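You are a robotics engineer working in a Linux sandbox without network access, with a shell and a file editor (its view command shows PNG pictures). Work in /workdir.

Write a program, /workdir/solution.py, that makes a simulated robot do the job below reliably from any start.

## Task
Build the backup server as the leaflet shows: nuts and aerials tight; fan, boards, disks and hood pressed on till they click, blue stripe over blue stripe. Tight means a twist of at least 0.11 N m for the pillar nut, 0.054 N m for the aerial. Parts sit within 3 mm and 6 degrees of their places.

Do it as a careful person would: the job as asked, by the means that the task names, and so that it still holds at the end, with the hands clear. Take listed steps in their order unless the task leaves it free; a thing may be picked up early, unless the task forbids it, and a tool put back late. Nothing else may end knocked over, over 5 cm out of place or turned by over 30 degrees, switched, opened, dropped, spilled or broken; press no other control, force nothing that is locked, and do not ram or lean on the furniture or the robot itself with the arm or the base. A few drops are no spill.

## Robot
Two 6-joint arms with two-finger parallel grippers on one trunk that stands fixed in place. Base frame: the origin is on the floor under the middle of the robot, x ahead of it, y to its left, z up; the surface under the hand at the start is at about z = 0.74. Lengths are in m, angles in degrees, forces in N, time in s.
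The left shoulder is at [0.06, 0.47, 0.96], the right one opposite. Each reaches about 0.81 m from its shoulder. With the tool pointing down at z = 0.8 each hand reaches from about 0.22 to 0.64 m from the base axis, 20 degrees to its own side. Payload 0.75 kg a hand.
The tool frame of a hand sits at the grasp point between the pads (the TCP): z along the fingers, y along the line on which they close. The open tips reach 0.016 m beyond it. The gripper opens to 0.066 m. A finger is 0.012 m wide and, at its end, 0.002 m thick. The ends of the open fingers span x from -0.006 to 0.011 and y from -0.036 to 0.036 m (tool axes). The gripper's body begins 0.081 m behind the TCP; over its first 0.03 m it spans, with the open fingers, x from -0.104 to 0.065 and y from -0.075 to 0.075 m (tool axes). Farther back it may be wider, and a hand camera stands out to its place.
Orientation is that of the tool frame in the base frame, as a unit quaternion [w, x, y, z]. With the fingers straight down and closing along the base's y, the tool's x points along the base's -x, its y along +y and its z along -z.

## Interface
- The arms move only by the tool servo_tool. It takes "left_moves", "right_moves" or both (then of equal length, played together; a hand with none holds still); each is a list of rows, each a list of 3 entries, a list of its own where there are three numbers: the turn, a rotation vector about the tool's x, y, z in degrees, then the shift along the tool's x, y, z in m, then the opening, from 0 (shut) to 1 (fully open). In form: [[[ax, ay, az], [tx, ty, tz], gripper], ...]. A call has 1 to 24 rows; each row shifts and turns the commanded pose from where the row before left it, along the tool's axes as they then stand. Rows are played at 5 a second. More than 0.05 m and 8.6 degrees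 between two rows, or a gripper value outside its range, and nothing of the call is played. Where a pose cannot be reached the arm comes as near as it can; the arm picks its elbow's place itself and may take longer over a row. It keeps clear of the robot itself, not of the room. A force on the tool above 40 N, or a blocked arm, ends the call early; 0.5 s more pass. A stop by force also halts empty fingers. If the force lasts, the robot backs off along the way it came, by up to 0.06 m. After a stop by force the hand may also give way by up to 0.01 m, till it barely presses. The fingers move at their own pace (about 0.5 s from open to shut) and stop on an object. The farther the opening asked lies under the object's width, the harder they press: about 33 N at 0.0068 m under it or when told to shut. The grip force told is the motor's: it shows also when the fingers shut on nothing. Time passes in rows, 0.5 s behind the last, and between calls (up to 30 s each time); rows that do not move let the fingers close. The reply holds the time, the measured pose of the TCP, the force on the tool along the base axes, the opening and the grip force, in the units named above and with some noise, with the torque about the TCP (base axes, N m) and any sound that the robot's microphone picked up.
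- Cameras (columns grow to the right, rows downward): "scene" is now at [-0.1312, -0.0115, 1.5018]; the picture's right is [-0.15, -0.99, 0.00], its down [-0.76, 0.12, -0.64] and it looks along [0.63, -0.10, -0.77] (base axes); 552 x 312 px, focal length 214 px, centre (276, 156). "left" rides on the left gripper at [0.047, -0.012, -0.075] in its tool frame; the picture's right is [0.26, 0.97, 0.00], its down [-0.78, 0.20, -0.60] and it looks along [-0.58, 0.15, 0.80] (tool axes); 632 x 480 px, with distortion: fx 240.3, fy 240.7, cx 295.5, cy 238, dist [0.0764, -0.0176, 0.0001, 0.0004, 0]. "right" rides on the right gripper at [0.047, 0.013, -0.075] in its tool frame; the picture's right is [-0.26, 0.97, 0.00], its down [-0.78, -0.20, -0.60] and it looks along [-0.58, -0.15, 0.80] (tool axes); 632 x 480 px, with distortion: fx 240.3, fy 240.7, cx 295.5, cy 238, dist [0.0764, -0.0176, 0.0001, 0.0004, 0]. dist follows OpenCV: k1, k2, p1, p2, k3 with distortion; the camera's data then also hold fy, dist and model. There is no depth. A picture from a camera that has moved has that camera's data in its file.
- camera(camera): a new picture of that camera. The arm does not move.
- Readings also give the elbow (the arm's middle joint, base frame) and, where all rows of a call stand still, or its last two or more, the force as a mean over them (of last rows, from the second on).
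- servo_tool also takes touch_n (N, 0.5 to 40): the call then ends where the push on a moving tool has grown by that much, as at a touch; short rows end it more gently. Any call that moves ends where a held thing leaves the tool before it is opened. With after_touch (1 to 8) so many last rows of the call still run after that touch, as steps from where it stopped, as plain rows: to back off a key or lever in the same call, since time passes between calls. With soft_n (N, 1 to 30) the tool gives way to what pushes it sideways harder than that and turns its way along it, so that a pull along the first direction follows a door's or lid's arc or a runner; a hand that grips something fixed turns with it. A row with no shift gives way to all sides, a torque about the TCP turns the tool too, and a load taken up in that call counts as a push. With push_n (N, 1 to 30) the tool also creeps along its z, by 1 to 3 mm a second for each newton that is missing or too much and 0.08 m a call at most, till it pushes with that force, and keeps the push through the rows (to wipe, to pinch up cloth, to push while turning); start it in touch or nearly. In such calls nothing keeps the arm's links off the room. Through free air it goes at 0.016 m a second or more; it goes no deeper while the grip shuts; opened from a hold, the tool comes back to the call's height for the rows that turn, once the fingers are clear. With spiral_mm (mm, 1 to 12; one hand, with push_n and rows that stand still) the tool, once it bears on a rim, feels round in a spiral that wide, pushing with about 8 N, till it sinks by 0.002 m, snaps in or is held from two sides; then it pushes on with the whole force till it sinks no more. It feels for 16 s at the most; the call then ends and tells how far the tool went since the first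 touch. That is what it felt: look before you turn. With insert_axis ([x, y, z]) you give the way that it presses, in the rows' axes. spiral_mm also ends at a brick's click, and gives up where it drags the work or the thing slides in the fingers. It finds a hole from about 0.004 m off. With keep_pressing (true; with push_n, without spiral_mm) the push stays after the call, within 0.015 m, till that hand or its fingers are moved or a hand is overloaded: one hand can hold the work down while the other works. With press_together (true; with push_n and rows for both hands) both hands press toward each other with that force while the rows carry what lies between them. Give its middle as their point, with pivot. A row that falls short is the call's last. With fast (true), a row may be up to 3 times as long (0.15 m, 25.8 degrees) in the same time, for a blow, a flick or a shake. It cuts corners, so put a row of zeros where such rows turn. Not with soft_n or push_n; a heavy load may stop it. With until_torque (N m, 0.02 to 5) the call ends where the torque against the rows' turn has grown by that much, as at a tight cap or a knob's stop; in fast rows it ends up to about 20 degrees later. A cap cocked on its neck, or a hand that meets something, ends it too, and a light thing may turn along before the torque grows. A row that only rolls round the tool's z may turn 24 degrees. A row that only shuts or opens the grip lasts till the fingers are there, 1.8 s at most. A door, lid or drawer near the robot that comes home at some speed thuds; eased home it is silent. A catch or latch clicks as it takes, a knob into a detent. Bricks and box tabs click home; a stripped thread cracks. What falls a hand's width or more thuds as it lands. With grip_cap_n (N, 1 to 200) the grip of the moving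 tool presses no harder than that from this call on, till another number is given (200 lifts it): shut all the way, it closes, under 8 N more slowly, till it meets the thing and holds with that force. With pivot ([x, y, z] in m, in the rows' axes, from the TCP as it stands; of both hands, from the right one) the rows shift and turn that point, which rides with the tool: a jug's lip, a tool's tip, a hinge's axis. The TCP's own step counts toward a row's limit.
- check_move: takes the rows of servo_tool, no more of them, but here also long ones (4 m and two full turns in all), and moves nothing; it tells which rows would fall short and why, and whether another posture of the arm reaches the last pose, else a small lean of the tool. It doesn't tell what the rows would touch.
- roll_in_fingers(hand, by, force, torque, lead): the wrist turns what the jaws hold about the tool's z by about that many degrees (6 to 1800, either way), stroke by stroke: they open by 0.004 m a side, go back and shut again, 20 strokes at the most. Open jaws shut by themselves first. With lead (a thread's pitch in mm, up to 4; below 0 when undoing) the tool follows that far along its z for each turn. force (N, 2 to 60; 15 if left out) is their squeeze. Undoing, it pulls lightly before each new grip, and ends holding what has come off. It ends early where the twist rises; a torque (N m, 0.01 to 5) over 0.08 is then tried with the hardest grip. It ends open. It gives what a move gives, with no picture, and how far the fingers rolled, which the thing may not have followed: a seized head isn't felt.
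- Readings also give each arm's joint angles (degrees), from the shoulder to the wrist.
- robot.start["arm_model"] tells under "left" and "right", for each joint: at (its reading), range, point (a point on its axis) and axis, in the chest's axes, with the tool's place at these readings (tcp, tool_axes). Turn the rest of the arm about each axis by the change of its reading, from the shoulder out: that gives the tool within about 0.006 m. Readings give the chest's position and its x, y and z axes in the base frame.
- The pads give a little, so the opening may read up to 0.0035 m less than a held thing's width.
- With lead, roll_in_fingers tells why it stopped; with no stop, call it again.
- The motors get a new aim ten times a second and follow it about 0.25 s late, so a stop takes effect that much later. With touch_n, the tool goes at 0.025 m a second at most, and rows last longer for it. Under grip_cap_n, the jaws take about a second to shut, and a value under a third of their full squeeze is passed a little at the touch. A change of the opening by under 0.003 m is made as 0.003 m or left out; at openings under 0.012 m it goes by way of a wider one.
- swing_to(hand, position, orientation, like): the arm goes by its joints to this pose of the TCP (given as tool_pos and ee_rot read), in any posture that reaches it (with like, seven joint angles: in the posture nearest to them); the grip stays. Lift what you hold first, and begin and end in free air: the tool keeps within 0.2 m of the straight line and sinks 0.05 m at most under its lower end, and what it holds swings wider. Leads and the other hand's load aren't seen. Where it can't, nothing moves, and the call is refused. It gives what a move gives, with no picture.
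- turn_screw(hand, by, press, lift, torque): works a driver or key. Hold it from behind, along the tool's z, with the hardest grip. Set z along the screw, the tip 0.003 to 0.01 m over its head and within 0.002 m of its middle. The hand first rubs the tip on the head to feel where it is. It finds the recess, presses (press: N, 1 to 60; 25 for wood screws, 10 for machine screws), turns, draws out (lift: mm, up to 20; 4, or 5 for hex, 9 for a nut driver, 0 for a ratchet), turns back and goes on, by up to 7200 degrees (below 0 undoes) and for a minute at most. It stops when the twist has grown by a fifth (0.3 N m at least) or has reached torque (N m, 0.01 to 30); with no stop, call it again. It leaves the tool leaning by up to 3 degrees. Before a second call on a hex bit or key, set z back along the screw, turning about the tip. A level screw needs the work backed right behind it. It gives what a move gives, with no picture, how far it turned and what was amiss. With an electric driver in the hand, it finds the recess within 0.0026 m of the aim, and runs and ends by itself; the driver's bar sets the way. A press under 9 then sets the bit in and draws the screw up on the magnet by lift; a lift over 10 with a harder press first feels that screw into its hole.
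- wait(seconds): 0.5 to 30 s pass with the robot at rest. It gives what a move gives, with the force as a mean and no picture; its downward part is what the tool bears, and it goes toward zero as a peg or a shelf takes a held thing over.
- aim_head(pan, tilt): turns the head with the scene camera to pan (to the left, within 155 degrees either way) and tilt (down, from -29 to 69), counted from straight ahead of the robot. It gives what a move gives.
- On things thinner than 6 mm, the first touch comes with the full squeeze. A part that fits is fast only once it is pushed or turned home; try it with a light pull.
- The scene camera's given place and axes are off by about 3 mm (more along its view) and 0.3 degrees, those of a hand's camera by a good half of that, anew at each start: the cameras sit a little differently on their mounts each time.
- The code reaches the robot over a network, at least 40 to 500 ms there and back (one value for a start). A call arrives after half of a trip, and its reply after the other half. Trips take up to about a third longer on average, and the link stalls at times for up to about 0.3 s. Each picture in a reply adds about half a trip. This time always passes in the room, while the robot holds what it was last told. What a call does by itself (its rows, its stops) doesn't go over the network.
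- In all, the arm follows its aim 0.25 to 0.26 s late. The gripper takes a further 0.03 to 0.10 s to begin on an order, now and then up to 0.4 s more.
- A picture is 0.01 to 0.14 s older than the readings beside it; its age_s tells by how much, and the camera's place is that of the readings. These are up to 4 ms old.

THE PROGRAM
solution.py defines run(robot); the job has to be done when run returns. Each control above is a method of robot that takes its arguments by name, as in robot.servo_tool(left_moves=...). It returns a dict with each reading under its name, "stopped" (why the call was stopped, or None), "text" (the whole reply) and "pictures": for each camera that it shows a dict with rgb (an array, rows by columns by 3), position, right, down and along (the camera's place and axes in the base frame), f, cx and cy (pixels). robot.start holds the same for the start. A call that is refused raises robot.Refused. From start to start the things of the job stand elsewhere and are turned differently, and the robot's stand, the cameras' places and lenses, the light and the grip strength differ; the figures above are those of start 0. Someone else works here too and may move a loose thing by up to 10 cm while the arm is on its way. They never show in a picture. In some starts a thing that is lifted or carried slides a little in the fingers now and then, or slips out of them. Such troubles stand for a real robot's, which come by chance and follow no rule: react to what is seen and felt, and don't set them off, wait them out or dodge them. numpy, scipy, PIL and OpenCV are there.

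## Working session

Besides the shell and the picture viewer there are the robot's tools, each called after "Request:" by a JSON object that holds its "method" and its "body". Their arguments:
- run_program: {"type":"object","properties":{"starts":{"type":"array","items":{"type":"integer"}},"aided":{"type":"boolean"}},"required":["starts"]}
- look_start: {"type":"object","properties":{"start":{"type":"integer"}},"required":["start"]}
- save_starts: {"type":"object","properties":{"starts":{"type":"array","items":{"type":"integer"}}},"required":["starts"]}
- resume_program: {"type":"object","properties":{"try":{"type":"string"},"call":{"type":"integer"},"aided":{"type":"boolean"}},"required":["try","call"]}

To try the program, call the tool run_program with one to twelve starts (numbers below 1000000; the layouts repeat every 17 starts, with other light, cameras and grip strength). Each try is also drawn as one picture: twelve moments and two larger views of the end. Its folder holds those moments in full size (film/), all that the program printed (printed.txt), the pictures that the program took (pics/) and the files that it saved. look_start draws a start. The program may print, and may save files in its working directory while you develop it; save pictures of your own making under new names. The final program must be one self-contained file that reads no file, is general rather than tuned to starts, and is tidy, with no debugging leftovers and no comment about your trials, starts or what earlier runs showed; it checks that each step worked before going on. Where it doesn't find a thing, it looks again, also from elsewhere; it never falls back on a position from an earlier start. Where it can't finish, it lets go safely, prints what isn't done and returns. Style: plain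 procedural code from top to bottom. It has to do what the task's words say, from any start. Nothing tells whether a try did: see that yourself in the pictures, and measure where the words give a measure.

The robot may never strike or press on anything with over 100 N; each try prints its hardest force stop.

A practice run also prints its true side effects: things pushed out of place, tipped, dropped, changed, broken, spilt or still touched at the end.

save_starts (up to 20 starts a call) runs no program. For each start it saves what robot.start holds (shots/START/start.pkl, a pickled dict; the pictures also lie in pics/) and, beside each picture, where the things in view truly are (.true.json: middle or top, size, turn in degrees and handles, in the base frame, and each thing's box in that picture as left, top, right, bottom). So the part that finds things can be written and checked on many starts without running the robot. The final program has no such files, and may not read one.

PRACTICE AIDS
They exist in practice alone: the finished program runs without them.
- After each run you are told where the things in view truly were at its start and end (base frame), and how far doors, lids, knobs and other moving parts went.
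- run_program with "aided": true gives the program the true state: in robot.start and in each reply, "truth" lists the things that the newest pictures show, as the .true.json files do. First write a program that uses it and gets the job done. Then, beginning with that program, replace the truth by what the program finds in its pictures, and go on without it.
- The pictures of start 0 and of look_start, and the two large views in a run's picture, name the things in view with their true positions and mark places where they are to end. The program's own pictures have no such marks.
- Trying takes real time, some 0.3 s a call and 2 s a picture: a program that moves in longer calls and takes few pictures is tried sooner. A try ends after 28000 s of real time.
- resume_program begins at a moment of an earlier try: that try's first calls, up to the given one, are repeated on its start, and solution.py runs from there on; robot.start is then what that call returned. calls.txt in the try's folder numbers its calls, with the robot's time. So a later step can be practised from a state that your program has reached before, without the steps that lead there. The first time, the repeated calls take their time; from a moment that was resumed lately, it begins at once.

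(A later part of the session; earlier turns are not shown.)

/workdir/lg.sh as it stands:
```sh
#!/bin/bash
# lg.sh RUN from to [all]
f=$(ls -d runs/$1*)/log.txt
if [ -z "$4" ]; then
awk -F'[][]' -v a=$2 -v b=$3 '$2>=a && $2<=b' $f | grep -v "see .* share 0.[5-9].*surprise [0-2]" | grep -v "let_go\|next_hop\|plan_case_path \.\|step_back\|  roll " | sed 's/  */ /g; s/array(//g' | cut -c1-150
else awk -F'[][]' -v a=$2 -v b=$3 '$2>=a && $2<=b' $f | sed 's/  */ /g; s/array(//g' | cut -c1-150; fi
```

Request:
{"method": "run_program", "body": {"starts": [164,165,168,169,170,171,172,173,174,175,176,177], "aided": true}}

```text
start 164: the program ran to its end; ended at 1667 s after 927 calls; force stops 1, the hardest at 41 N; side effects: none; picture: runs/068_start164/film.png
truly, at the start (base frame, m): server case middle [0.526, 0.024, 0.757], turned -92.0 degrees; processor middle [0.3, -0.076, 0.764], turned -87.0 degrees; heat sink middle [0.3, 0.107, 0.753], turned -88.0 degrees; pillar nut middle [0.272, 0.22, 0.747], turned 148.0 degrees; pillar nut middle [0.237, 0.202, 0.747], turned -156.0 degrees; cooling fan middle [0.311, -0.007, 0.746], turned -86.0 degrees; memory module middle [0.401, 0.262, 0.769], turned -79.0 degrees; memory module middle [0.41, 0.219, 0.769], turned -79.0 degrees; wireless card middle [0.344, 0.228, 0.77], turned -79.0 degrees; hard disk middle [0.516, 0.284, 0.789], turned -79.0 degrees; hard disk middle [0.525, 0.241, 0.789], turned -79.0 degrees; server hood middle [0.48, -0.185, 0.792], turned -1.0 degrees; aerial middle [0.307, -0.213, 0.796], turned -87.0 degrees; aerial middle [0.31, -0.258, 0.796], turned -87.0 degrees; peg holder middle [0.305, -0.163, 0.751], turned -87.0 degrees; webcam middle [0.375, 0.425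, 0.749], turned -6.0 degrees
truly, at the end (base frame, m): server case middle [0.309, 0.048, 0.757], turned 172.0 degrees; heat sink middle [0.342, 0.044, 0.775], turned -8.0 degrees; wireless card middle [0.385, 0.093, 0.768], turned 172.0 degrees; server hood middle [0.309, 0.048, 0.802], turned 172.0 degrees; aerial middle [0.376, -0.014, 0.882], turned 37.0 degrees; aerial middle [0.228, 0.008, 0.882], turned 59.0 degrees; webcam middle [0.376, 0.424, 0.749], turned -6.0 degrees; brown pizza box left front ear middle [0.328, 0.581, 0.741], turned to -0.0 degrees (shut 90.0, open 0.0); brown pizza box inner wall middle [0.435, 0.524, 0.741], turned to -0.0 degrees (shut 90.0, open 0.0); brown pizza box wall top middle [0.435, 0.552, 0.741], turned to -0.0 degrees (shut 90.0, open 0.0); brown pizza box front wall middle [0.435, 0.581, 0.741], turned to -0.0 degrees (shut 90.0, open 0.0); usb hub middle [0.505, 0.43, 0.748], turned 5.0 degrees; brown pizza box left side middle [0.328, 0.688, 0.741], turned to -0.0 degrees (shut 90.0, open 0.0); brown pizza box middle [0.435, 0.688, 0.741], turned 0.0 degrees; slotted holder middle [0.454, 0.25, 0.754], turned -79.0 degrees; brown pizza box right front ear middle [0.542, 0.581, 0.741], turned to -0.0 degrees (shut 90.0, open 0.0)
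truly, parts that move: brown pizza box left front ear turns from 90 (shut) to 0 (open) degrees: -0 at the start, -0 to -0 on the way, -0 at the end; brown pizza box inner wall turns from 90 (shut) to 0 (open) degrees: -0 at the start, -0 to -0 on the way, -0 at the end; brown pizza box wall top turns from 90 (shut) to 0 (open) degrees: -0 at the start, -0 to -0 on the way, -0 at the end; brown pizza box front wall turns from 90 (shut) to 0 (open) degrees: -0 at the start, -0 to -0 on the way, -0 at the end; brown pizza box left side turns from 90 (shut) to 0 (open) degrees: -0 at the start, -0 to -0 on the way, -0 at the end; brown pizza box right front ear turns from 90 (shut) to 0 (open) degrees: -0 at the start, -0 to -0 on the way, -0 at the end
[927] The server is built.

start 165: the program ran to its end; ended at 1317 s after 813 calls; force stops 0; side effects: none; picture: runs/068_start165/film.png
truly, at the start (base frame, m): server case middle [0.492, 0.134, 0.757], turned -85.0 degrees; processor middle [0.306, 0.035, 0.764], turned -86.0 degrees; heat sink middle [0.267, 0.197, 0.753], turned -176.0 degrees; pillar nut middle [0.339, 0.163, 0.747], turned 179.0 degrees; pillar nut middle [0.238, 0.071, 0.747], turned 48.0 degrees; cooling fan middle [0.363, 0.129, 0.746], turned 173.0 degrees; memory module middle [0.394, 0.339, 0.769], turned -78.0 degrees; memory module middle [0.403, 0.296, 0.769], turned -78.0 degrees; wireless card middle [0.337, 0.304, 0.77], turned -78.0 degrees; hard disk middle [0.509, 0.363, 0.789], turned -78.0 degrees; hard disk middle [0.518, 0.319, 0.789], turned -78.0 degrees; server hood middle [0.475, -0.072, 0.792], turned 6.0 degrees; aerial middle [0.316, -0.101, 0.796], turned -86.0 degrees; aerial middle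 [0.319, -0.146, 0.796], turned -86.0 degrees; peg holder middle [0.312, -0.052, 0.751], turned -86.0 degrees; slotted holder middle [0.447, 0.327, 0.754], turned -78.0 degrees
truly, at the end (base frame, m): server case middle [0.439, 0.15, 0.757], turned 30.0 degrees; server hood middle [0.439, 0.15, 0.802], turned 30.0 degrees; aerial middle [0.348, 0.157, 0.882], turned -60.0 degrees; aerial middle [0.478, 0.232, 0.882], turned 106.0 degrees; webcam middle [0.375, 0.525, 0.749], turned -6.0 degrees; brown pizza box left front ear middle [0.328, 0.681, 0.741], turned to -0.0 degrees (shut 90.0, open 0.0); slotted holder middle [0.447, 0.328, 0.754], turned -78.0 degrees; brown pizza box inner wall middle [0.435, 0.624, 0.741], turned to -0.0 degrees (shut 90.0, open 0.0); usb hub middle [0.505, 0.53, 0.748], turned 5.0 degrees; brown pizza box wall top middle [0.435, 0.652, 0.741], turned to -0.0 degrees (shut 90.0, open 0.0); brown pizza box front wall middle [0.435, 0.681, 0.741], turned to -0.0 degrees (shut 90.0, open 0.0); brown pizza box left side middle [0.328, 0.788, 0.741], turned to -0.0 degrees (shut 90.0, open 0.0); brown pizza box right front ear middle [0.542, 0.681, 0.741], turned to -0.0 degrees (shut 90.0, open 0.0)
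truly, parts that move: brown pizza box left front ear turns from 90 (shut) to 0 (open) degrees: -0 at the start, -0 to -0 on the way, -0 at the end; brown pizza box inner wall turns from 90 (shut) to 0 (open) degrees: -0 at the start, -0 to -0 on the way, -0 at the end; brown pizza box wall top turns from 90 (shut) to 0 (open) degrees: -0 at the start, -0 to -0 on the way, -0 at the end; brown pizza box front wall turns from 90 (shut) to 0 (open) degrees: -0 at the start, -0 to -0 on the way, -0 at the end; brown pizza box left side turns from 90 (shut) to 0 (open) degrees: -0 at the start, -0 to -0 on the way, -0 at the end; brown pizza box right front ear turns from 90 (shut) to 0 (open) degrees: -0 at the start, -0 to -0 on the way, -0 at the end
[813] The server is built.

start 168: the program ran to its end; ended at 1704 s after 922 calls; force stops 0; side effects: none; picture: runs/068_start168/film.png
truly, at the start (base frame, m): server case middle [0.539, 0.049, 0.757], turned -113.0 degrees; processor middle [0.378, -0.056, 0.764], turned -90.0 degrees; heat sink middle [0.348, 0.127, 0.753], turned -82.0 degrees; pillar nut middle [0.307, -0.177, 0.747], turned -124.0 degrees; pillar nut middle [0.339, 0.022, 0.747], turned -111.0 degrees; cooling fan middle [0.315, 0.305, 0.746], turned 151.0 degrees; memory module middle [0.455, 0.274, 0.769], turned -75.0 degrees; memory module middle [0.467, 0.232, 0.769], turned -75.0 degrees; wireless card middle [0.4, 0.237, 0.77], turned -75.0 degrees; hard disk middle [0.569, 0.304, 0.789], turned -75.0 degrees; hard disk middle [0.58, 0.261, 0.789], turned -75.0 degrees; server hood middle [0.55, -0.173, 0.792], turned -2.0 degrees; aerial middle [0.379, -0.193, 0.796], turned -90.0 degrees; aerial middle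 [0.38, -0.238, 0.796], turned -90.0 degrees; slotted holder middle [0.509, 0.266, 0.754], turned -75.0 degrees; peg holder middle [0.379, -0.143, 0.751], turned -90.0 degrees
truly, at the end (base frame, m): server case middle [0.358, 0.059, 0.757], turned 2.0 degrees; server hood middle [0.358, 0.059, 0.802], turned 2.0 degrees; aerial middle [0.281, 0.109, 0.882], turned -133.0 degrees; aerial middle [0.431, 0.113, 0.882], turned 91.0 degrees; webcam middle [0.425, 0.425, 0.749], turned -6.0 degrees; brown pizza box left front ear middle [0.378, 0.581, 0.741], turned to -0.0 degrees (shut 90.0, open 0.0); brown pizza box inner wall middle [0.485, 0.524, 0.741], turned to -0.0 degrees (shut 90.0, open 0.0); brown pizza box wall top middle [0.485, 0.552, 0.741], turned to -0.0 degrees (shut 90.0, open 0.0); brown pizza box front wall middle [0.485, 0.581, 0.741], turned to -0.0 degrees (shut 90.0, open 0.0); brown pizza box left side middle [0.378, 0.688, 0.741], turned to -0.0 degrees (shut 90.0, open 0.0); usb hub middle [0.555, 0.43, 0.748], turned 5.0 degrees; slotted holder middle [0.509, 0.266, 0.754], turned -75.0 degrees; brown pizza box middle [0.485, 0.688, 0.741], turned 0.0 degrees; brown pizza box right front ear middle [0.592, 0.581, 0.741], turned to -0.0 degrees (shut 90.0, open 0.0); peg holder middle [0.378, -0.143, 0.751], turned -90.0 degrees
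truly, parts that move: brown pizza box left front ear turns from 90 (shut) to 0 (open) degrees: -0 at the start, -0 to -0 on the way, -0 at the end; brown pizza box inner wall turns from 90 (shut) to 0 (open) degrees: -0 at the start, -0 to -0 on the way, -0 at the end; brown pizza box wall top turns from 90 (shut) to 0 (open) degrees: -0 at the start, -0 to -0 on the way, -0 at the end; brown pizza box front wall turns from 90 (shut) to 0 (open) degrees: -0 at the start, -0 to -0 on the way, -0 at the end; brown pizza box left side turns from 90 (shut) to 0 (open) degrees: -0 at the start, -0 to -0 on the way, -0 at the end; brown pizza box right front ear turns from 90 (shut) to 0 (open) degrees: -0 at the start, -0 to -0 on the way, -0 at the end
[922] The server is built.

start 169: the program ran to its end; ended at 1579 s after 949 calls; force stops 0; side effects: none; picture: runs/068_start169/film.png
truly, at the start (base frame, m): server case middle [0.478, 0.073, 0.757], turned -81.0 degrees; processor middle [0.304, 0.021, 0.764], turned -90.0 degrees; heat sink middle [0.317, 0.16, 0.753], turned -90.0 degrees; pillar nut middle [0.232, 0.072, 0.747], turned 163.0 degrees; pillar nut middle [0.236, 0.128, 0.747], turned -118.0 degrees; cooling fan middle [0.301, 0.368, 0.746], turned -30.0 degrees; memory module middle [0.389, 0.283, 0.769], turned -89.0 degrees; memory module middle [0.389, 0.239, 0.769], turned -89.0 degrees; wireless card middle [0.326, 0.26, 0.77], turned -89.0 degrees; hard disk middle [0.506, 0.284, 0.789], turned -89.0 degrees; hard disk middle [0.506, 0.24, 0.789], turned -89.0 degrees; server hood middle [0.462, -0.14, 0.792], turned 1.0 degrees; aerial middle [0.304, -0.116, 0.796], turned -90.0 degrees; aerial middle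 [0.305, -0.161, 0.796], turned -90.0 degrees; peg holder middle [0.304, -0.066, 0.751], turned -90.0 degrees; slotted holder middle [0.438, 0.261, 0.754], turned -89.0 degrees
truly, at the end (base frame, m): server case middle [0.422, 0.082, 0.757], turned 10.0 degrees; server hood middle [0.422, 0.082, 0.802], turned 10.0 degrees; aerial middle [0.339, 0.12, 0.882], turned 83.0 degrees; aerial middle [0.486, 0.146, 0.882], turned 38.0 degrees; webcam middle [0.375, 0.475, 0.749], turned -6.0 degrees; brown pizza box left front ear middle [0.328, 0.631, 0.741], turned to -0.0 degrees (shut 90.0, open 0.0); brown pizza box inner wall middle [0.435, 0.574, 0.741], turned to -0.0 degrees (shut 90.0, open 0.0); brown pizza box wall top middle [0.435, 0.602, 0.741], turned to -0.0 degrees (shut 90.0, open 0.0); usb hub middle [0.505, 0.48, 0.748], turned 5.0 degrees; brown pizza box front wall middle [0.435, 0.631, 0.741], turned to -0.0 degrees (shut 90.0, open 0.0); slotted holder middle [0.438, 0.261, 0.754], turned -89.0 degrees; brown pizza box left side middle [0.328, 0.738, 0.741], turned to -0.0 degrees (shut 90.0, open 0.0); brown pizza box right front ear middle [0.542, 0.631, 0.741], turned to -0.0 degrees (shut 90.0, open 0.0); brown pizza box middle [0.435, 0.738, 0.741], turned 0.0 degrees
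truly, parts that move: brown pizza box left front ear turns from 90 (shut) to 0 (open) degrees: -0 at the start, -0 to -0 on the way, -0 at the end; brown pizza box inner wall turns from 90 (shut) to 0 (open) degrees: -0 at the start, -0 to -0 on the way, -0 at the end; brown pizza box wall top turns from 90 (shut) to 0 (open) degrees: -0 at the start, -0 to -0 on the way, -0 at the end; brown pizza box front wall turns from 90 (shut) to 0 (open) degrees: -0 at the start, -0 to -0 on the way, -0 at the end; brown pizza box left side turns from 90 (shut) to 0 (open) degrees: -0 at the start, -0 to -0 on the way, -0 at the end; brown pizza box right front ear turns from 90 (shut) to 0 (open) degrees: -0 at the start, -0 to -0 on the way, -0 at the end
[318] Setback with the nut 2: the nut 2 is not where it was
[949] The server is built.

start 170: the program ran to its end; ended at 1764 s after 891 calls; force stops 5, the hardest at 40 N; side effects: server hood is still touched; picture: runs/068_start170/film.png
truly, at the start (base frame, m): server case middle [0.513, -0.009, 0.757], turned -96.0 degrees; processor middle [0.313, -0.097, 0.764], turned -91.0 degrees; heat sink middle [0.309, 0.056, 0.753], turned -94.0 degrees; pillar nut middle [0.382, -0.076, 0.747], turned 24.0 degrees; pillar nut middle [0.234, -0.302, 0.747], turned -164.0 degrees; cooling fan middle [0.331, -0.012, 0.746], turned -92.0 degrees; memory module middle [0.359, 0.196, 0.769], turned -85.0 degrees; memory module middle [0.363, 0.153, 0.769], turned -85.0 degrees; wireless card middle [0.298, 0.17, 0.77], turned -85.0 degrees; hard disk middle [0.476, 0.206, 0.789], turned -85.0 degrees; hard disk middle [0.479, 0.162, 0.789], turned -85.0 degrees; server hood middle [0.461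, -0.218, 0.792], turned -2.0 degrees; aerial middle [0.312, -0.234, 0.796], turned -91.0 degrees; aerial middle [0.311, -0.279, 0.796], turned -91.0 degrees; slotted holder middle [0.41, 0.178, 0.754], turned -85.0 degrees; peg holder middle [0.312, -0.184, 0.751], turned -91.0 degrees
truly, at the end (base frame, m): server case middle [0.301, 0.071, 0.847], turned 178.0 degrees; server hood middle [0.305, 0.059, 0.89], turned -3.0 degrees; aerial middle [0.312, -0.234, 0.796], turned -91.0 degrees; aerial middle [0.311, -0.279, 0.796], turned -91.0 degrees; slotted holder middle [0.41, 0.179, 0.754], turned -86.0 degrees; peg holder middle [0.312, -0.184, 0.751], turned -91.0 degrees; webcam middle [0.375, 0.375, 0.749], turned -6.0 degrees; leaflet middle [0.72, -0.063, 0.873], turned -92.0 degrees
truly, parts that move: brown pizza box left front ear turns from 90 (shut) to 0 (open) degrees: -0 at the start, -0 to -0 on the way, -0 at the end; brown pizza box inner wall turns from 90 (shut) to 0 (open) degrees: -0 at the start, -0 to -0 on the way, -0 at the end; brown pizza box wall top turns from 90 (shut) to 0 (open) degrees: -0 at the start, -0 to -0 on the way, -0 at the end; brown pizza box front wall turns from 90 (shut) to 0 (open) degrees: -0 at the start, -0 to -0 on the way, -0 at the end
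[823] Setback with the hood: the case is not where it was
[873] Setback with the hood: the hood does not go home
[876] Setback with the hood: the left hand met something
[879] Setback with the hood: the left hand met something
[882] Setback with the hood: the left hand met something
[885] Setback with the hood: the left hand met something
[888] Setback with the hood: the left hand met something
[891] Setback with the hood: the left hand met something
ABORT too many setbacks

start 171: the program ran to its end; ended at 1703 s after 1010 calls; force stops 0; side effects: none; picture: runs/068_start171/film.png
truly, at the start (base frame, m): server case middle [0.557, -0.017, 0.757], turned -83.0 degrees; processor middle [0.338, -0.078, 0.764], turned -98.0 degrees; heat sink middle [0.387, 0.008, 0.753], turned -95.0 degrees; pillar nut middle [0.323, -0.147, 0.761], turned 60.0 degrees; pillar nut middle [0.353, -0.249, 0.747], turned -175.0 degrees; cooling fan middle [0.372, 0.125, 0.746], turned -19.0 degrees; memory module middle [0.462, 0.257, 0.769], turned -95.0 degrees; memory module middle [0.458, 0.213, 0.769], turned -95.0 degrees; wireless card middle [0.397, 0.24, 0.77], turned -95.0 degrees; hard disk middle [0.578, 0.247, 0.789], turned -95.0 degrees; hard disk middle [0.575, 0.203, 0.789], turned -95.0 degrees; server hood middle [0.524, -0.247, 0.792], turned 2.0 degrees; aerial middle [0.319, -0.214, 0.796], turned -98.0 degrees; aerial middle [0.312, -0.258, 0.796], turned -98.0 degrees; slotted holder middle [0.509, 0.231, 0.754], turned -95.0 degrees; webcam middle [0.425, 0.375, 0.749], turned -6.0 degrees
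truly, at the end (base frame, m): server case middle [0.334, 0.07, 0.757], turned 93.0 degrees; heat sink middle [0.336, 0.038, 0.775], turned 93.0 degrees; pillar nut middle [0.379, 0.039, 0.783], turned 3.0 degrees; cooling fan middle [0.336, 0.038, 0.79], turned 3.0 degrees; memory module middle [0.333, 0.083, 0.767], turned 93.0 degrees; wireless card middle [0.392, 0.005, 0.768], turned 93.0 degrees; hard disk middle [0.459, 0.007, 0.775], turned -4.0 degrees; hard disk middle [0.574, 0.203, 0.789], turned -95.0 degrees; server hood middle [0.524, -0.247, 0.792], turned 2.0 degrees; aerial middle [0.319, -0.214, 0.796], turned -98.0 degrees; aerial middle [0.312, -0.258, 0.796], turned -98.0 degrees; brown pizza box left front ear middle [0.378, 0.531, 0.741], turned to -0.0 degrees (shut 90.0, open 0.0); webcam middle [0.425, 0.375, 0.749], turned -6.0 degrees; brown pizza box left side middle [0.378, 0.638, 0.741], turned to -0.0 degrees (shut 90.0, open 0.0); brown pizza box inner wall middle [0.485, 0.474, 0.741], turned to -0.0 degrees (shut 90.0, open 0.0); brown pizza box wall top middle [0.485, 0.502, 0.741], turned to -0.0 degrees (shut 90.0, open 0.0)
truly, parts that move: brown pizza box left front ear turns from 90 (shut) to 0 (open) degrees: -0 at the start, -0 to -0 on the way, -0 at the end; brown pizza box left side turns from 90 (shut) to 0 (open) degrees: -0 at the start, -0 to -0 on the way, -0 at the end; brown pizza box inner wall turns from 90 (shut) to 0 (open) degrees: -0 at the start, -0 to -0 on the way, -0 at the end; brown pizza box wall top turns from 90 (shut) to 0 (open) degrees: -0 at the start, -0 to -0 on the way, -0 at the end
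[52] Setback with the processor: the heat sink is not where it was
[684] Setback with the disk 1: the disk 1 is not where it was
[740] Setback with the disk 1: nowhere to be seen: disk 1
[794] Setback with the disk 1: nowhere to be seen: disk 1
[848] Setback with the disk 1: nowhere to be seen: disk 1
[902] Setback with the disk 1: nowhere to be seen: disk 1
[956] Setback with the disk 1: nowhere to be seen: disk 1
[1010] Setback with the disk 1: nowhere to be seen: disk 1
ABORT too many setbacks

start 172: the program ran to its end; ended at 1572 s after 961 calls; force stops 0; side effects: none; picture: runs/068_start172/film.png
truly, at the start (base frame, m): server case middle [0.599, 0.05, 0.757], turned 0.0 degrees; processor middle [0.357, -0.026, 0.764], turned -88.0 degrees; heat sink middle [0.442, 0.122, 0.753], turned -6.0 degrees; pillar nut middle [0.567, 0.16, 0.747], turned 75.0 degrees; pillar nut middle [0.338, 0.152, 0.747], turned -118.0 degrees; cooling fan middle [0.365, 0.057, 0.746], turned 8.0 degrees; memory module middle [0.487, 0.291, 0.769], turned -84.0 degrees; memory module middle [0.492, 0.247, 0.769], turned -84.0 degrees; wireless card middle [0.427, 0.263, 0.77], turned -84.0 degrees; hard disk middle [0.604, 0.302, 0.789], turned -84.0 degrees; hard disk middle [0.608, 0.258, 0.789], turned -84.0 degrees; server hood middle [0.569, -0.158, 0.792], turned -23.0 degrees; aerial middle [0.361, -0.163, 0.796], turned -88.0 degrees; aerial middle [0.363, -0.208, 0.796], turned -88.0 degrees; peg holder middle [0.36, -0.113, 0.751], turned -88.0 degrees; slotted holder middle [0.539, 0.274, 0.754], turned -84.0 degrees
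truly, at the end (base frame, m): server case middle [0.517, -0.102, 0.757], turned 132.0 degrees; server hood middle [0.517, -0.102, 0.802], turned 132.0 degrees; aerial middle [0.528, -0.192, 0.882], turned 56.0 degrees; aerial middle [0.429, -0.08, 0.882], turned 27.0 degrees; brown pizza box left front ear middle [0.428, 0.581, 0.741], turned to -0.0 degrees (shut 90.0, open 0.0); webcam middle [0.475, 0.425, 0.749], turned -6.0 degrees; brown pizza box inner wall middle [0.535, 0.524, 0.741], turned to -0.0 degrees (shut 90.0, open 0.0); brown pizza box left side middle [0.428, 0.688, 0.741], turned to -0.0 degrees (shut 90.0, open 0.0); brown pizza box wall top middle [0.535, 0.552, 0.741], turned to -0.0 degrees (shut 90.0, open 0.0); brown pizza box front wall middle [0.535, 0.581, 0.741], turned to -0.0 degrees (shut 90.0, open 0.0); slotted holder middle [0.538, 0.274, 0.754], turned -84.0 degrees; usb hub middle [0.605, 0.43, 0.748], turned 5.0 degrees
truly, parts that move: brown pizza box left front ear turns from 90 (shut) to 0 (open) degrees: -0 at the start, -0 to -0 on the way, -0 at the end; brown pizza box inner wall turns from 90 (shut) to 0 (open) degrees: -0 at the start, -0 to -0 on the way, -0 at the end; brown pizza box left side turns from 90 (shut) to 0 (open) degrees: -0 at the start, -0 to -0 on the way, -0 at the end; brown pizza box wall top turns from 90 (shut) to 0 (open) degrees: -0 at the start, -0 to -0 on the way, -0 at the end; brown pizza box front wall turns from 90 (shut) to 0 (open) degrees: -0 at the start, -0 to -0 on the way, -0 at the end
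[961] The server is built.

start 173: the program ran to its end; ended at 1938 s after 929 calls; force stops 0; side effects: none; picture: runs/068_start173/film.png
truly, at the start (base frame, m): server case middle [0.547, 0.045, 0.757], turned -92.0 degrees; processor middle [0.318, -0.053, 0.764], turned -82.0 degrees; heat sink middle [0.342, 0.106, 0.753], turned -90.0 degrees; pillar nut middle [0.394, 0.161, 0.747], turned -158.0 degrees; pillar nut middle [0.382, -0.191, 0.747], turned 4.0 degrees; cooling fan middle [0.413, -0.054, 0.746], turned -97.0 degrees; memory module middle [0.431, 0.277, 0.769], turned -95.0 degrees; memory module middle [0.427, 0.233, 0.769], turned -95.0 degrees; wireless card middle [0.366, 0.261, 0.77], turned -95.0 degrees; hard disk middle [0.547, 0.266, 0.789], turned -95.0 degrees; hard disk middle [0.543, 0.223, 0.789], turned -95.0 degrees; server hood middle [0.544, -0.185, 0.792], turned -5.0 degrees; aerial middle [0.338, -0.189, 0.796], turned -82.0 degrees; aerial middle [0.344, -0.234, 0.796], turned -82.0 degrees; peg holder middle [0.331, -0.14, 0.751], turned -82.0 degrees; slotted holder middle [0.478, 0.251, 0.754], turned -95.0 degrees
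truly, at the end (base frame, m): server case middle [0.36, 0.086, 0.757], turned 1.0 degrees; server hood middle [0.36, 0.086, 0.802], turned 1.0 degrees; aerial middle [0.284, 0.137, 0.882], turned 62.0 degrees; aerial middle [0.434, 0.139, 0.882], turned 62.0 degrees; webcam middle [0.425, 0.425, 0.749], turned -6.0 degrees; brown pizza box left front ear middle [0.378, 0.581, 0.741], turned to -0.0 degrees (shut 90.0, open 0.0); brown pizza box inner wall middle [0.485, 0.524, 0.741], turned to -0.0 degrees (shut 90.0, open 0.0); brown pizza box wall top middle [0.485, 0.552, 0.741], turned to -0.0 degrees (shut 90.0, open 0.0); brown pizza box front wall middle [0.485, 0.581, 0.741], turned to -0.0 degrees (shut 90.0, open 0.0); brown pizza box left side middle [0.378, 0.688, 0.741], turned to -0.0 degrees (shut 90.0, open 0.0); usb hub middle [0.555, 0.43, 0.748], turned 5.0 degrees; slotted holder middle [0.477, 0.251, 0.754], turned -95.0 degrees; brown pizza box middle [0.485, 0.688, 0.741], turned 0.0 degrees; peg holder middle [0.33, -0.14, 0.751], turned -82.0 degrees; brown pizza box right front ear middle [0.592, 0.581, 0.741], turned to -0.0 degrees (shut 90.0, open 0.0)
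truly, parts that move: brown pizza box left front ear turns from 90 (shut) to 0 (open) degrees: -0 at the start, -0 to -0 on the way, -0 at the end; brown pizza box inner wall turns from 90 (shut) to 0 (open) degrees: -0 at the start, -0 to -0 on the way, -0 at the end; brown pizza box wall top turns from 90 (shut) to 0 (open) degrees: -0 at the start, -0 to -0 on the way, -0 at the end; brown pizza box front wall turns from 90 (shut) to 0 (open) degrees: -0 at the start, -0 to -0 on the way, -0 at the end; brown pizza box left side turns from 90 (shut) to 0 (open) degrees: -0 at the start, -0 to -0 on the way, -0 at the end; brown pizza box right front ear turns from 90 (shut) to 0 (open) degrees: -0 at the start, -0 to -0 on the way, -0 at the end
[468] Setback with the fan: the fan is not where it was
[929] The server is built.

start 174: the program ran to its end; ended at 1560 s after 906 calls; force stops 0; side effects: none; picture: runs/068_start174/film.png
truly, at the start (base frame, m): server case middle [0.478, 0.067, 0.757], turned 92.0 degrees; processor middle [0.351, 0.012, 0.764], turned -89.0 degrees; heat sink middle [0.339, 0.17, 0.753], turned -162.0 degrees; pillar nut middle [0.308, -0.23, 0.747], turned 170.0 degrees; pillar nut middle [0.294, -0.178, 0.747], turned -96.0 degrees; cooling fan middle [0.319, 0.28, 0.746], turned -115.0 degrees; memory module middle [0.456, 0.328, 0.769], turned -95.0 degrees; memory module middle [0.452, 0.284, 0.769], turned -95.0 degrees; wireless card middle [0.391, 0.312, 0.77], turned -95.0 degrees; hard disk middle [0.573, 0.317, 0.789], turned -95.0 degrees; hard disk middle [0.568, 0.273, 0.789], turned -95.0 degrees; server hood middle [0.536, -0.127, 0.792], turned 0.0 degrees; aerial middle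 [0.354, -0.125, 0.796], turned -89.0 degrees; aerial middle [0.355, -0.17, 0.796], turned -89.0 degrees; peg holder middle [0.353, -0.075, 0.751], turned -89.0 degrees; slotted holder middle [0.503, 0.301, 0.754], turned -95.0 degrees
truly, at the end (base frame, m): server case middle [0.391, 0.169, 0.757], turned 75.0 degrees; server hood middle [0.391, 0.169, 0.802], turned 75.0 degrees; aerial middle [0.322, 0.109, 0.882], turned 5.0 degrees; aerial middle [0.36, 0.255, 0.882], turned -59.0 degrees; webcam middle [0.425, 0.475, 0.749], turned -6.0 degrees; brown pizza box left front ear middle [0.378, 0.631, 0.741], turned to -0.0 degrees (shut 90.0, open 0.0); brown pizza box inner wall middle [0.485, 0.574, 0.741], turned to -0.0 degrees (shut 90.0, open 0.0); brown pizza box wall top middle [0.485, 0.602, 0.741], turned to -0.0 degrees (shut 90.0, open 0.0); brown pizza box front wall middle [0.485, 0.631, 0.741], turned to -0.0 degrees (shut 90.0, open 0.0); usb hub middle [0.555, 0.48, 0.748], turned 5.0 degrees; slotted holder middle [0.504, 0.306, 0.754], turned -97.0 degrees; brown pizza box left side middle [0.378, 0.738, 0.741], turned to -0.0 degrees (shut 90.0, open 0.0)
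truly, parts that move: brown pizza box left front ear turns from 90 (shut) to 0 (open) degrees: -0 at the start, -0 to -0 on the way, -0 at the end; brown pizza box inner wall turns from 90 (shut) to 0 (open) degrees: -0 at the start, -0 to -0 on the way, -0 at the end; brown pizza box wall top turns from 90 (shut) to 0 (open) degrees: -0 at the start, -0 to -0 on the way, -0 at the end; brown pizza box front wall turns from 90 (shut) to 0 (open) degrees: -0 at the start, -0 to -0 on the way, -0 at the end; brown pizza box left side turns from 90 (shut) to 0 (open) degrees: -0 at the start, -0 to -0 on the way, -0 at the end
[646] Setback with the hood: the hood is not where it was
[906] The server is built.

start 175: the program ran to its end; ended at 1736 s after 1060 calls; force stops 0; side effects: none; picture: runs/068_start175/film.png
truly, at the start (base frame, m): server case middle [0.603, -0.029, 0.757], turned -95.0 degrees; processor middle [0.416, -0.109, 0.764], turned -96.0 degrees; heat sink middle [0.6, 0.295, 0.753], turned 91.0 degrees; pillar nut middle [0.335, -0.102, 0.747], turned 130.0 degrees; pillar nut middle [0.358, -0.289, 0.753], turned 172.0 degrees; cooling fan middle [0.406, 0.032, 0.746], turned -148.0 degrees; memory module middle [0.417, 0.21, 0.769], turned -90.0 degrees; memory module middle [0.417, 0.166, 0.769], turned -90.0 degrees; wireless card middle [0.354, 0.188, 0.77], turned -90.0 degrees; hard disk middle [0.534, 0.209, 0.789], turned -90.0 degrees; hard disk middle [0.534, 0.165, 0.789], turned -90.0 degrees; server hood middle [0.568, -0.236, 0.792], turned -7.0 degrees; aerial middle [0.402, -0.245, 0.796], turned -96.0 degrees; aerial middle [0.398, -0.29, 0.796], turned -96.0 degrees; peg holder middle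 [0.407, -0.195, 0.751], turned -96.0 degrees; slotted holder middle [0.467, 0.188, 0.754], turned -90.0 degrees
truly, at the end (base frame, m): server case middle [0.389, 0.023, 0.757], turned 94.0 degrees; server hood middle [0.389, 0.023, 0.802], turned 94.0 degrees; aerial middle [0.343, -0.055, 0.882], turned 35.0 degrees; aerial middle [0.332, 0.094, 0.882], turned 168.0 degrees; brown pizza box left front ear middle [0.428, 0.531, 0.741], turned to -0.0 degrees (shut 90.0, open 0.0); webcam middle [0.475, 0.375, 0.749], turned -6.0 degrees; brown pizza box left side middle [0.428, 0.638, 0.741], turned to -0.0 degrees (shut 90.0, open 0.0); brown pizza box inner wall middle [0.535, 0.474, 0.741], turned to -0.0 degrees (shut 90.0, open 0.0); brown pizza box front wall middle [0.535, 0.531, 0.741], turned to -0.0 degrees (shut 90.0, open 0.0); peg holder middle [0.413, -0.213, 0.751], turned -101.0 degrees; brown pizza box middle [0.535, 0.638, 0.741], turned 0.0 degrees; brown pizza box left back ear middle [0.428, 0.745, 0.741], turned to 0.0 degrees (shut 90.0, open 0.0); usb hub middle [0.605, 0.38, 0.748], turned 5.0 degrees; slotted holder middle [0.466, 0.188, 0.754], turned -90.0 degrees
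truly, parts that move: brown pizza box left front ear turns from 90 (shut) to 0 (open) degrees: -0 at the start, -0 to -0 on the way, -0 at the end; brown pizza box left side turns from 90 (shut) to 0 (open) degrees: -0 at the start, -0 to -0 on the way, -0 at the end; brown pizza box inner wall turns from 90 (shut) to 0 (open) degrees: -0 at the start, -0 to -0 on the way, -0 at the end; brown pizza box front wall turns from 90 (shut) to 0 (open) degrees: -0 at the start, -0 to -0 on the way, -0 at the end; brown pizza box wall top turns from 90 (shut) to 0 (open) degrees: -0 at the start, -0 to -0 on the way, -0 at the end; brown pizza box right front ear turns from 90 (shut) to 0 (open) degrees: -0 at the start, -0 to -0 on the way, -0 at the end; brown pizza box left back ear turns from 90 (shut) to 0 (open) degrees: 0 at the start, 0 to 0 on the way, 0 at the end
[102] Setback with the processor: the case is not where it was
[657] Setback with the disk 2: the case is not where it was
[710] Setback with the disk 2: the case is not where it was
[715] Setback with the disk 2: the case is not where it was
[755] Setback with the disk 2: the case is not where it was
[1060] The server is built.

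start 176: the program ran to its end; ended at 1479 s after 845 calls; force stops 0; side effects: none; picture: runs/068_start176/film.png
truly, at the start (base frame, m): server case middle [0.448, 0.027, 0.757], turned -95.0 degrees; processor middle [0.224, -0.019, 0.764], turned -93.0 degrees; heat sink middle [0.301, 0.097, 0.753], turned 161.0 degrees; pillar nut middle [0.301, 0.011, 0.747], turned 133.0 degrees; pillar nut middle [0.276, -0.096, 0.747], turned 67.0 degrees; cooling fan middle [0.321, -0.05, 0.746], turned 87.0 degrees; memory module middle [0.324, 0.255, 0.769], turned -95.0 degrees; memory module middle [0.32, 0.211, 0.769], turned -95.0 degrees; wireless card middle [0.26, 0.239, 0.77], turned -95.0 degrees; hard disk middle [0.441, 0.244, 0.789], turned -95.0 degrees; hard disk middle [0.437, 0.201, 0.789], turned -95.0 degrees; server hood middle [0.438, -0.191, 0.792], turned 7.0 degrees; aerial middle [0.216, -0.156, 0.796], turned -93.0 degrees; aerial middle [0.214, -0.201, 0.796], turned -93.0 degrees; slotted holder middle [0.372, 0.229, 0.754], turned -95.0 degrees; peg holder middle [0.219, -0.106, 0.751], turned -93.0 degrees
truly, at the end (base frame, m): server case middle [0.339, 0.044, 0.757], turned -99.0 degrees; server hood middle [0.339, 0.044, 0.802], turned -99.0 degrees; aerial middle [0.402, 0.111, 0.882], turned 156.0 degrees; aerial middle [0.379, -0.038, 0.882], turned 125.0 degrees; webcam middle [0.325, 0.425, 0.749], turned -6.0 degrees; brown pizza box left front ear middle [0.278, 0.581, 0.741], turned to -0.0 degrees (shut 90.0, open 0.0); brown pizza box inner wall middle [0.385, 0.524, 0.741], turned to -0.0 degrees (shut 90.0, open 0.0); brown pizza box wall top middle [0.385, 0.552, 0.741], turned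 to -0.0 degrees (shut 90.0, open 0.0); brown pizza box front wall middle [0.385, 0.581, 0.741], turned to -0.0 degrees (shut 90.0, open 0.0); usb hub middle [0.455, 0.43, 0.748], turned 5.0 degrees; brown pizza box left side middle [0.278, 0.688, 0.741], turned to -0.0 degrees (shut 90.0, open 0.0); brown pizza box right front ear middle [0.492, 0.581, 0.741], turned to -0.0 degrees (shut 90.0, open 0.0); brown pizza box middle [0.385, 0.688, 0.741], turned 0.0 degrees; slotted holder middle [0.372, 0.229, 0.754], turned -95.0 degrees; brown pizza box right side middle [0.492, 0.688, 0.741], turned to -0.0 degrees (shut 90.0, open 0.0); brown pizza box left back ear middle [0.278, 0.795, 0.741], turned to 0.0 degrees (shut 90.0, open 0.0)
truly, parts that move: brown pizza box left front ear turns from 90 (shut) to 0 (open) degrees: -0 at the start, -0 to -0 on the way, -0 at the end; brown pizza box inner wall turns from 90 (shut) to 0 (open) degrees: -0 at the start, -0 to -0 on the way, -0 at the end; brown pizza box wall top turns from 90 (shut) to 0 (open) degrees: -0 at the start, -0 to -0 on the way, -0 at the end; brown pizza box front wall turns from 90 (shut) to 0 (open) degrees: -0 at the start, -0 to -0 on the way, -0 at the end; brown pizza box left side turns from 90 (shut) to 0 (open) degrees: -0 at the start, -0 to -0 on the way, -0 at the end; brown pizza box right front ear turns from 90 (shut) to 0 (open) degrees: -0 at the start, -0 to -0 on the way, -0 at the end; brown pizza box right side turns from 90 (shut) to 0 (open) degrees: -0 at the start, -0 to -0 on the way, -0 at the end; brown pizza box left back ear turns from 90 (shut) to 0 (open) degrees: 0 at the start, 0 to 0 on the way, 0 at the end
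[622] Setback with the hood: there is no free way for the left hand
[623] Setback with the hood: the case is out of reach
[845] The server is built.

start 177: the program ran to its end; ended at 1719 s after 993 calls; force stops 0; side effects: none; picture: runs/068_start177/film.png
truly, at the start (base frame, m): server case middle [0.562, 0.002, 0.757], turned -85.0 degrees; processor middle [0.317, -0.055, 0.764], turned -82.0 degrees; heat sink middle [0.334, 0.054, 0.753], turned 38.0 degrees; pillar nut middle [0.342, -0.137, 0.761], turned -24.0 degrees; pillar nut middle [0.391, -0.328, 0.747], turned -117.0 degrees; cooling fan middle [0.318, 0.191, 0.746], turned -98.0 degrees; memory module middle [0.461, 0.222, 0.769], turned -87.0 degrees; memory module middle [0.463, 0.178, 0.769], turned -87.0 degrees; wireless card middle [0.399, 0.196, 0.77], turned -87.0 degrees; hard disk middle [0.578, 0.228, 0.789], turned -87.0 degrees; hard disk middle [0.58, 0.184, 0.789], turned -87.0 degrees; server hood middle [0.543, -0.24, 0.792], turned 6.0 degrees; aerial middle [0.335, -0.19, 0.796], turned -82.0 degrees; aerial middle [0.341, -0.235, 0.796], turned -82.0 degrees; peg holder middle [0.329, -0.141, 0.751], turned -82.0 degrees; slotted holder middle [0.512, 0.202, 0.754], turned -87.0 degrees
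truly, at the end (base frame, m): server case middle [0.366, 0.069, 0.757], turned 0.0 degrees; server hood middle [0.366, 0.069, 0.802], turned -1.0 degrees; aerial middle [0.292, 0.122, 0.882], turned -42.0 degrees; aerial middle [0.442, 0.12, 0.882], turned 15.0 degrees; brown pizza box left front ear middle [0.378, 0.531, 0.741], turned to -0.0 degrees (shut 90.0, open 0.0); webcam middle [0.425, 0.375, 0.749], turned -6.0 degrees; brown pizza box left side middle [0.378, 0.638, 0.741], turned to -0.0 degrees (shut 90.0, open 0.0); brown pizza box inner wall middle [0.485, 0.474, 0.741], turned to -0.0 degrees (shut 90.0, open 0.0); brown pizza box wall top middle [0.485, 0.502, 0.741], turned to -0.0 degrees (shut 90.0, open 0.0); brown pizza box front wall middle [0.485, 0.531, 0.741], turned to -0.0 degrees (shut 90.0, open 0.0); brown pizza box middle [0.485, 0.638, 0.741], turned 0.0 degrees; usb hub middle [0.555, 0.38, 0.748], turned 5.0 degrees; brown pizza box left back ear middle [0.378, 0.745, 0.741], turned to 0.0 degrees (shut 90.0, open 0.0); brown pizza box right front ear middle [0.592, 0.531, 0.741], turned to -0.0 degrees (shut 90.0, open 0.0); peg holder middle [0.331, -0.142, 0.751], turned -82.0 degrees
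truly, parts that move: brown pizza box left front ear turns from 90 (shut) to 0 (open) degrees: -0 at the start, -0 to -0 on the way, -0 at the end; brown pizza box left side turns from 90 (shut) to 0 (open) degrees: -0 at the start, -0 to -0 on the way, -0 at the end; brown pizza box inner wall turns from 90 (shut) to 0 (open) degrees: -0 at the start, -0 to -0 on the way, -0 at the end; brown pizza box wall top turns from 90 (shut) to 0 (open) degrees: -0 at the start, -0 to -0 on the way, -0 at the end; brown pizza box front wall turns from 90 (shut) to 0 (open) degrees: -0 at the start, -0 to -0 on the way, -0 at the end; brown pizza box left back ear turns from 90 (shut) to 0 (open) degrees: 0 at the start, 0 to 0 on the way, 0 at the end; brown pizza box right front ear turns from 90 (shut) to 0 (open) degrees: -0 at the start, -0 to -0 on the way, -0 at the end
[45] Setback with the processor: the heat sink is not where it was
[361] Setback with the nut 2: the nut 2 is not where it was
[993] The server is built.
```

```bash
cd /workdir; ./lg.sh 068_start170 795 880 all | cut -c1-175 | grep -v "next_hop\|let_go"| head -90
```

```text
[797] see hood False share 0.25 n 494 surprise 1.6 [-1.1 -0.3 0.1 -0. 0.2 -0.2]
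[797] see hood False share 0.25 n 493 surprise 1.3 [-1.1 -0.3 0.1 -0. 0.2 -0.2]
[797] held hood [-1.1 -0. 0.3 -0. -0.3 0. ] true [0.312, 0.037, 0.844] yaw -3.0 tilt 0 est-true [-4. 0. -1.]
[802] see case True share 0.47 n 242 surprise 2.1 [ 0.4 3.2 1.6 0.5 -0.1 -0.2]
[802] see case False share 0.48 n 245 surprise 0.3 [-0. 0.1 0. 0.1 -0. 0. ]
[802] see hood True share 0.53 n 292 surprise 1.9 [ 0.4 -0.1 1.9 0.8 0.3 -0. ]
[805] WATCH hood [ 3.2 0.2 40.7 0.3 -0.1 -0.3] -> [ 2.3 1.9 38.8 1.3 0.2 -0.3]
[807] see hood False share 0.24 n 493 surprise 2.5 [-1.2 -0.9 -1.1 -0.4 -0.1 -0.1]
[807] see hood False share 0.24 n 492 surprise 1.8 [-1.3 -0.9 -1.1 -0.4 -0.1 -0.1]
[807] held hood [-1.8 -0.1 -0.9 -0.5 0. 0. ] true [0.315, 0.036, 0.821] yaw -3.0 tilt 1 est-true [-5. 1. 0.]
[810] line_up done 21s [-1.8 -0.1 -0.9 -0.5 0. 0. ]
[811] push to 7.4 0N -> [-0.5 0.3 5.7] [-0.1 0.1 -0.1] F [ 0.6 1.5 -1.3] T [0.04 0.02 0.08] w 15.6 sq 33
[812] push to 0.7 3N -> [-0.6 -0.7 1.8] [-0.3 0.1 -0.2] F [-0.3 2.9 6.3] T [-0.38 -0.09 0.04] w 15.6 sq 32
[813] push to 0.0 9N -> [-0.4 -1. 1.4] [-0.1 0.1 -0.1] F [-2.3 -4.9 8.8] T [-0.18 -0.07 0.02] w 15.6 sq 33
[814] push to 0.0 14N -> [-0.3 -0.9 1.5] [-0.3 0.2 0. ] F [3.6 7.6 7.6] T [-0.36 0.03 0.06] w 15.6 sq 33
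[815] push to 0.0 19N -> [-0.6 -1.2 1.3] [-0.1 0.1 0. ] F [-4.7 -5.3 19.7] T [ 0.02 -0.1 0.1 ] w 15.6 sq 33
[816] push to 0.0 24N -> [ 0.2 -0.2 1.4] [-0.2 0.1 0. ] F [ 3.6 10.3 13.3] T [-0.18 0.04 0.14] w 15.6 sq 33
[818] push to 0.0 14N -> [-0.1 -1. 1.2] [-0.3 0.1 0. ] F [ 1.7 5.7 17.9] T [-0.28 0.09 0.05] w 15.6 sq 33
[819] <servo_tool> None ['heard: snap']
[819] push to 0.0 24N -> [ 0.2 -1. 0.3] [-0. -0. 0.] F [-3.8 -6.4 23.4] T [ 0.06 -0.24 0.04] w 15.6 sq 33
[823] see hood False share 0.31 n 538 surprise 2.3 [-0. -1.1 -0.8 0.5 0. -0. ]
[823] see hood False share 0.31 n 536 surprise 1.5 [-0. -1.1 -0.8 0.5 0. -0.1]
[823] see hood False share 0.31 n 537 surprise 1.4 [-0. -1.1 -0.8 0.5 0. -0.1]
[823] lose case
[823] PRINT Setback with the hood: the case is not where it was
[823] CHECKPOINT setback1 call 823
[823] step_back
[854] find_large case .
[854] find_large done 0s (None, [311., 38., 740.]), np.float64(1.0), 'true [0.314, 0.036, 0.757] yaw 178.0 tilt 0 est-true [-3. 2. 0.]')
[854] pick left hood [311 38 750 178 0] lean 0 w 14 at [ 0. 0. 96.]
[858] see hood True share 0.45 n 402 surprise 1.5 [-0.4 0.7 -0.1 0.5 -0.1 0.1]
[858] see hood False share 0.45 n 409 surprise 0.3 [-0. 0. 0. 0. -0. 0.]
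[860] see hood True share 0.46 n 423 surprise 0.8 [ 0.2 0.2 -0.1 -0. -0.1 -0. ]
[860] see hood False share 0.45 n 426 surprise 0.2 [ 0. 0. -0. -0. -0. -0.]
[863] pick done 9s ('F [ 0.2 -0.3 4. ] T [0.01 0.17 0.06] w 15.6 sq 33', [ 0.7, -0. , -0.7, -0. , -0. , -0. ]))
[864] push to 0.0 9N -> [ 0.1 -0.1 -0.2] [-0. -0.2 -0.1] F [-3.1 4.4 9.1] T [0.01 0.09 0.07] w 15.6 sq 33
[865] push to 0.0 14N -> [ 0.2 -0.2 -0.2] [-0. -0.1 -0.1] F [ 4.8 -7.3 11.6] T [0.12 0.33 0.1 ] w 15.6 sq 33
[866] push to 0.0 19N -> [-0. -0.1 -0.4] [-0. -0. -0.1] F [ 2.3 -1.9 23. ] T [ 0.04 0.33 -0.11] w 15.6 sq 33
[867] push to 0.0 24N -> [ 0.2 -0.4 -0.5] [-0.2 -0.1 -0.1] F [ 2.4 -2.4 26.6] T [ 0.13 0.31 -0.02] w 15.6 sq 33
[869] push to 0.0 14N -> [-0.3 0. -0.3] [ 0.2 0.1 -0.1] F [ 4.2 -6.4 7.8] T [ 0.33 0.22 -0.06] w 15.6 sq 33
[870] push to 0.0 24N -> [ 0.3 -0.3 -0.5] [-0.2 -0.2 -0.1] F [-1.2 1.3 23. ] T [-0.12 -0.02 -0.03] w 15.6 sq 33
[871] push to 0.0 29N -> [ 0.2 -0. -0.5] [ 0.1 -0. -0. ] F [ 5.4 -9.8 17.8] T [0.12 0.12 0.09] w 15.6 sq 33
[872] push to 0.0 33N -> [ 0.3 -0.1 -0.6] [-0.1 -0.1 -0.1] F [-1.6 2. 28.4] T [-0.07 -0.01 0.04] w 15.6 sq 33
[873] PRINT Setback with the hood: the hood does not go home
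[873] CHECKPOINT setback2 call 873
[873] step_back
[874] line_up left [ 0 0 10 0 0] 0.013900000000000001 True
[875] <servo_tool> stopped in row 10 (left hand): the arm was blocked; the commanded pose is now the measured one []
[876] PRINT Setback with the hood: the left hand met something
[876] CHECKPOINT setback3 call 876
[876] step_back
[877] line_up left [ 0 0 10 0 0] 0.013900000000000001 True
[878] <servo_tool> stopped in row 9 (left hand): the force on the tool passed its limit at 40 N (the readings are from after the stop); the commanded 
[879] PRINT Setback with the hood: the left hand met something
[879] CHECKPOINT setback4 call 879
[879] step_back
[880] line_up left [ 0 0 10 0 0] 0.013900000000000001 True
```

```bash
cd /workdir && ./lg.sh 068_start171 655 712 all | cut -c1-175 | grep -v "next_hop\|let_go"| head -50; cat /tmp/a.txt | cut -c1-4 | sort | uniq -c; cat /tmp/a.txt | grep -v "^ok.*[a-z0-9] $" | cut -c1-260
```

```text
[655] see card holder True share 0.49 n 231 surprise 0.8 [-0.3 0.1 -0.3 0.2 0.2 -0.2]
[655] see card holder False share 0.48 n 239 surprise 0.6 [-0. 0.1 -0.2 0.1 0.2 -0. ]
[655] see disk 1 True share 0.54 n 128 surprise 1.2 [ 0.1 -0.2 0.1 -0.7 0.6 0.5]
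[657] see card holder True share 0.43 n 276 surprise 0.8 [-0. 0.1 -0.2 0.1 0.2 -0. ]
[657] see card holder False share 0.44 n 273 surprise 0.6 [-0. 0. -0.1 0.1 0.1 -0. ]
[657] see disk 1 True share 0.47 n 154 surprise 2.0 [-0.2 0.3 -0.3 0.3 -0.1 0.1]
[660] pick done 7s ('F [-2.9 0.8 0.1] T [-0.07 -0.03 0.05] w 8.8 sq 31', [-0.9, -0. , -1.1, 0. , -0.2, 0. ]))
[662] held disk 1 [-0.9 -0. -1.1 0. -0.2 0. ] true [0.577, 0.248, 0.818] yaw -95.0 tilt 1 est-true [ 3. 2. -1.]
[662] line_up left [45 0 12 0 0] 0.020100000000000003 False
[666] see case True share 0.64 n 507 surprise 0.7 [-0.3 0.3 -0.2 0.1 0.2 -0. ]
[666] held disk 1 [-0.9 -0. -1.1 0. -0.2 0. ] true [0.333, 0.116, 0.839] yaw 93.0 tilt 0 est-true [ 2. 0. -1.]
[668] see case True share 0.62 n 542 surprise 0.9 [-0.2 -0. 0.3 0.1 -0. 0. ]
[668] held disk 1 [-0.9 -0. -1.1 0. -0.2 0. ] true [0.332, 0.116, 0.812] yaw 93.0 tilt 1 est-true [ 1. -0. -1.]
[669] line_up done 11s [-0.9 -0. -1.1 0. -0.2 0. ]
[670] push to 13.6 0N -> [-0.2 0.1 14.1] [-0. -0. -0.2] F [-0.1 -0.6 4.3] T [ 0.06 -0.14 0.01] w 8.8 sq 31
[671] push to 9.1 3N -> [-1.1 1.4 12.8] [ 0.2 0.1 -0.1] F [-3.8 2. 8.4] T [ 0.05 -0.26 -0.07] w 8.8 sq 31
[674] push to 13.6 0N -> [ 0.7 -1.2 15.1] [-0.1 -0.2 0. ] F [-1.6 1.8 4.8] T [ 0.11 -0.12 0.06] w 8.8 sq 31
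[675] push to 10.1 3N -> [-0.7 -0.5 13. ] [-0.1 0.2 0. ] F [-3.2 1.8 8.6] T [ 0.02 -0.24 0.05] w 8.8 sq 31
[676] push to 8.0 3N -> [-0.7 0. 9.7] [-0. 0.1 0.2] F [-3. -0.3 8. ] T [ 0.09 -0.22 -0.01] w 8.8 sq 31
[677] push to 4.7 3N -> [-0.7 3.5 5.5] [ 0.3 -0.1 -0.3] F [-5.3 3. 6.9] T [-0.02 -0.19 0.08] w 8.8 sq 31
[680] square_up left
[683] <servo_tool> stopped in row 9 (left hand): the held thing left the tool; the commanded pose is now the measured one ['stopped in row 9 (left han
[684] lose disk 1
[684] PRINT Setback with the disk 1: the disk 1 is not where it was
[684] CHECKPOINT setback2 call 684
[684] step_back
     56 ok  
```

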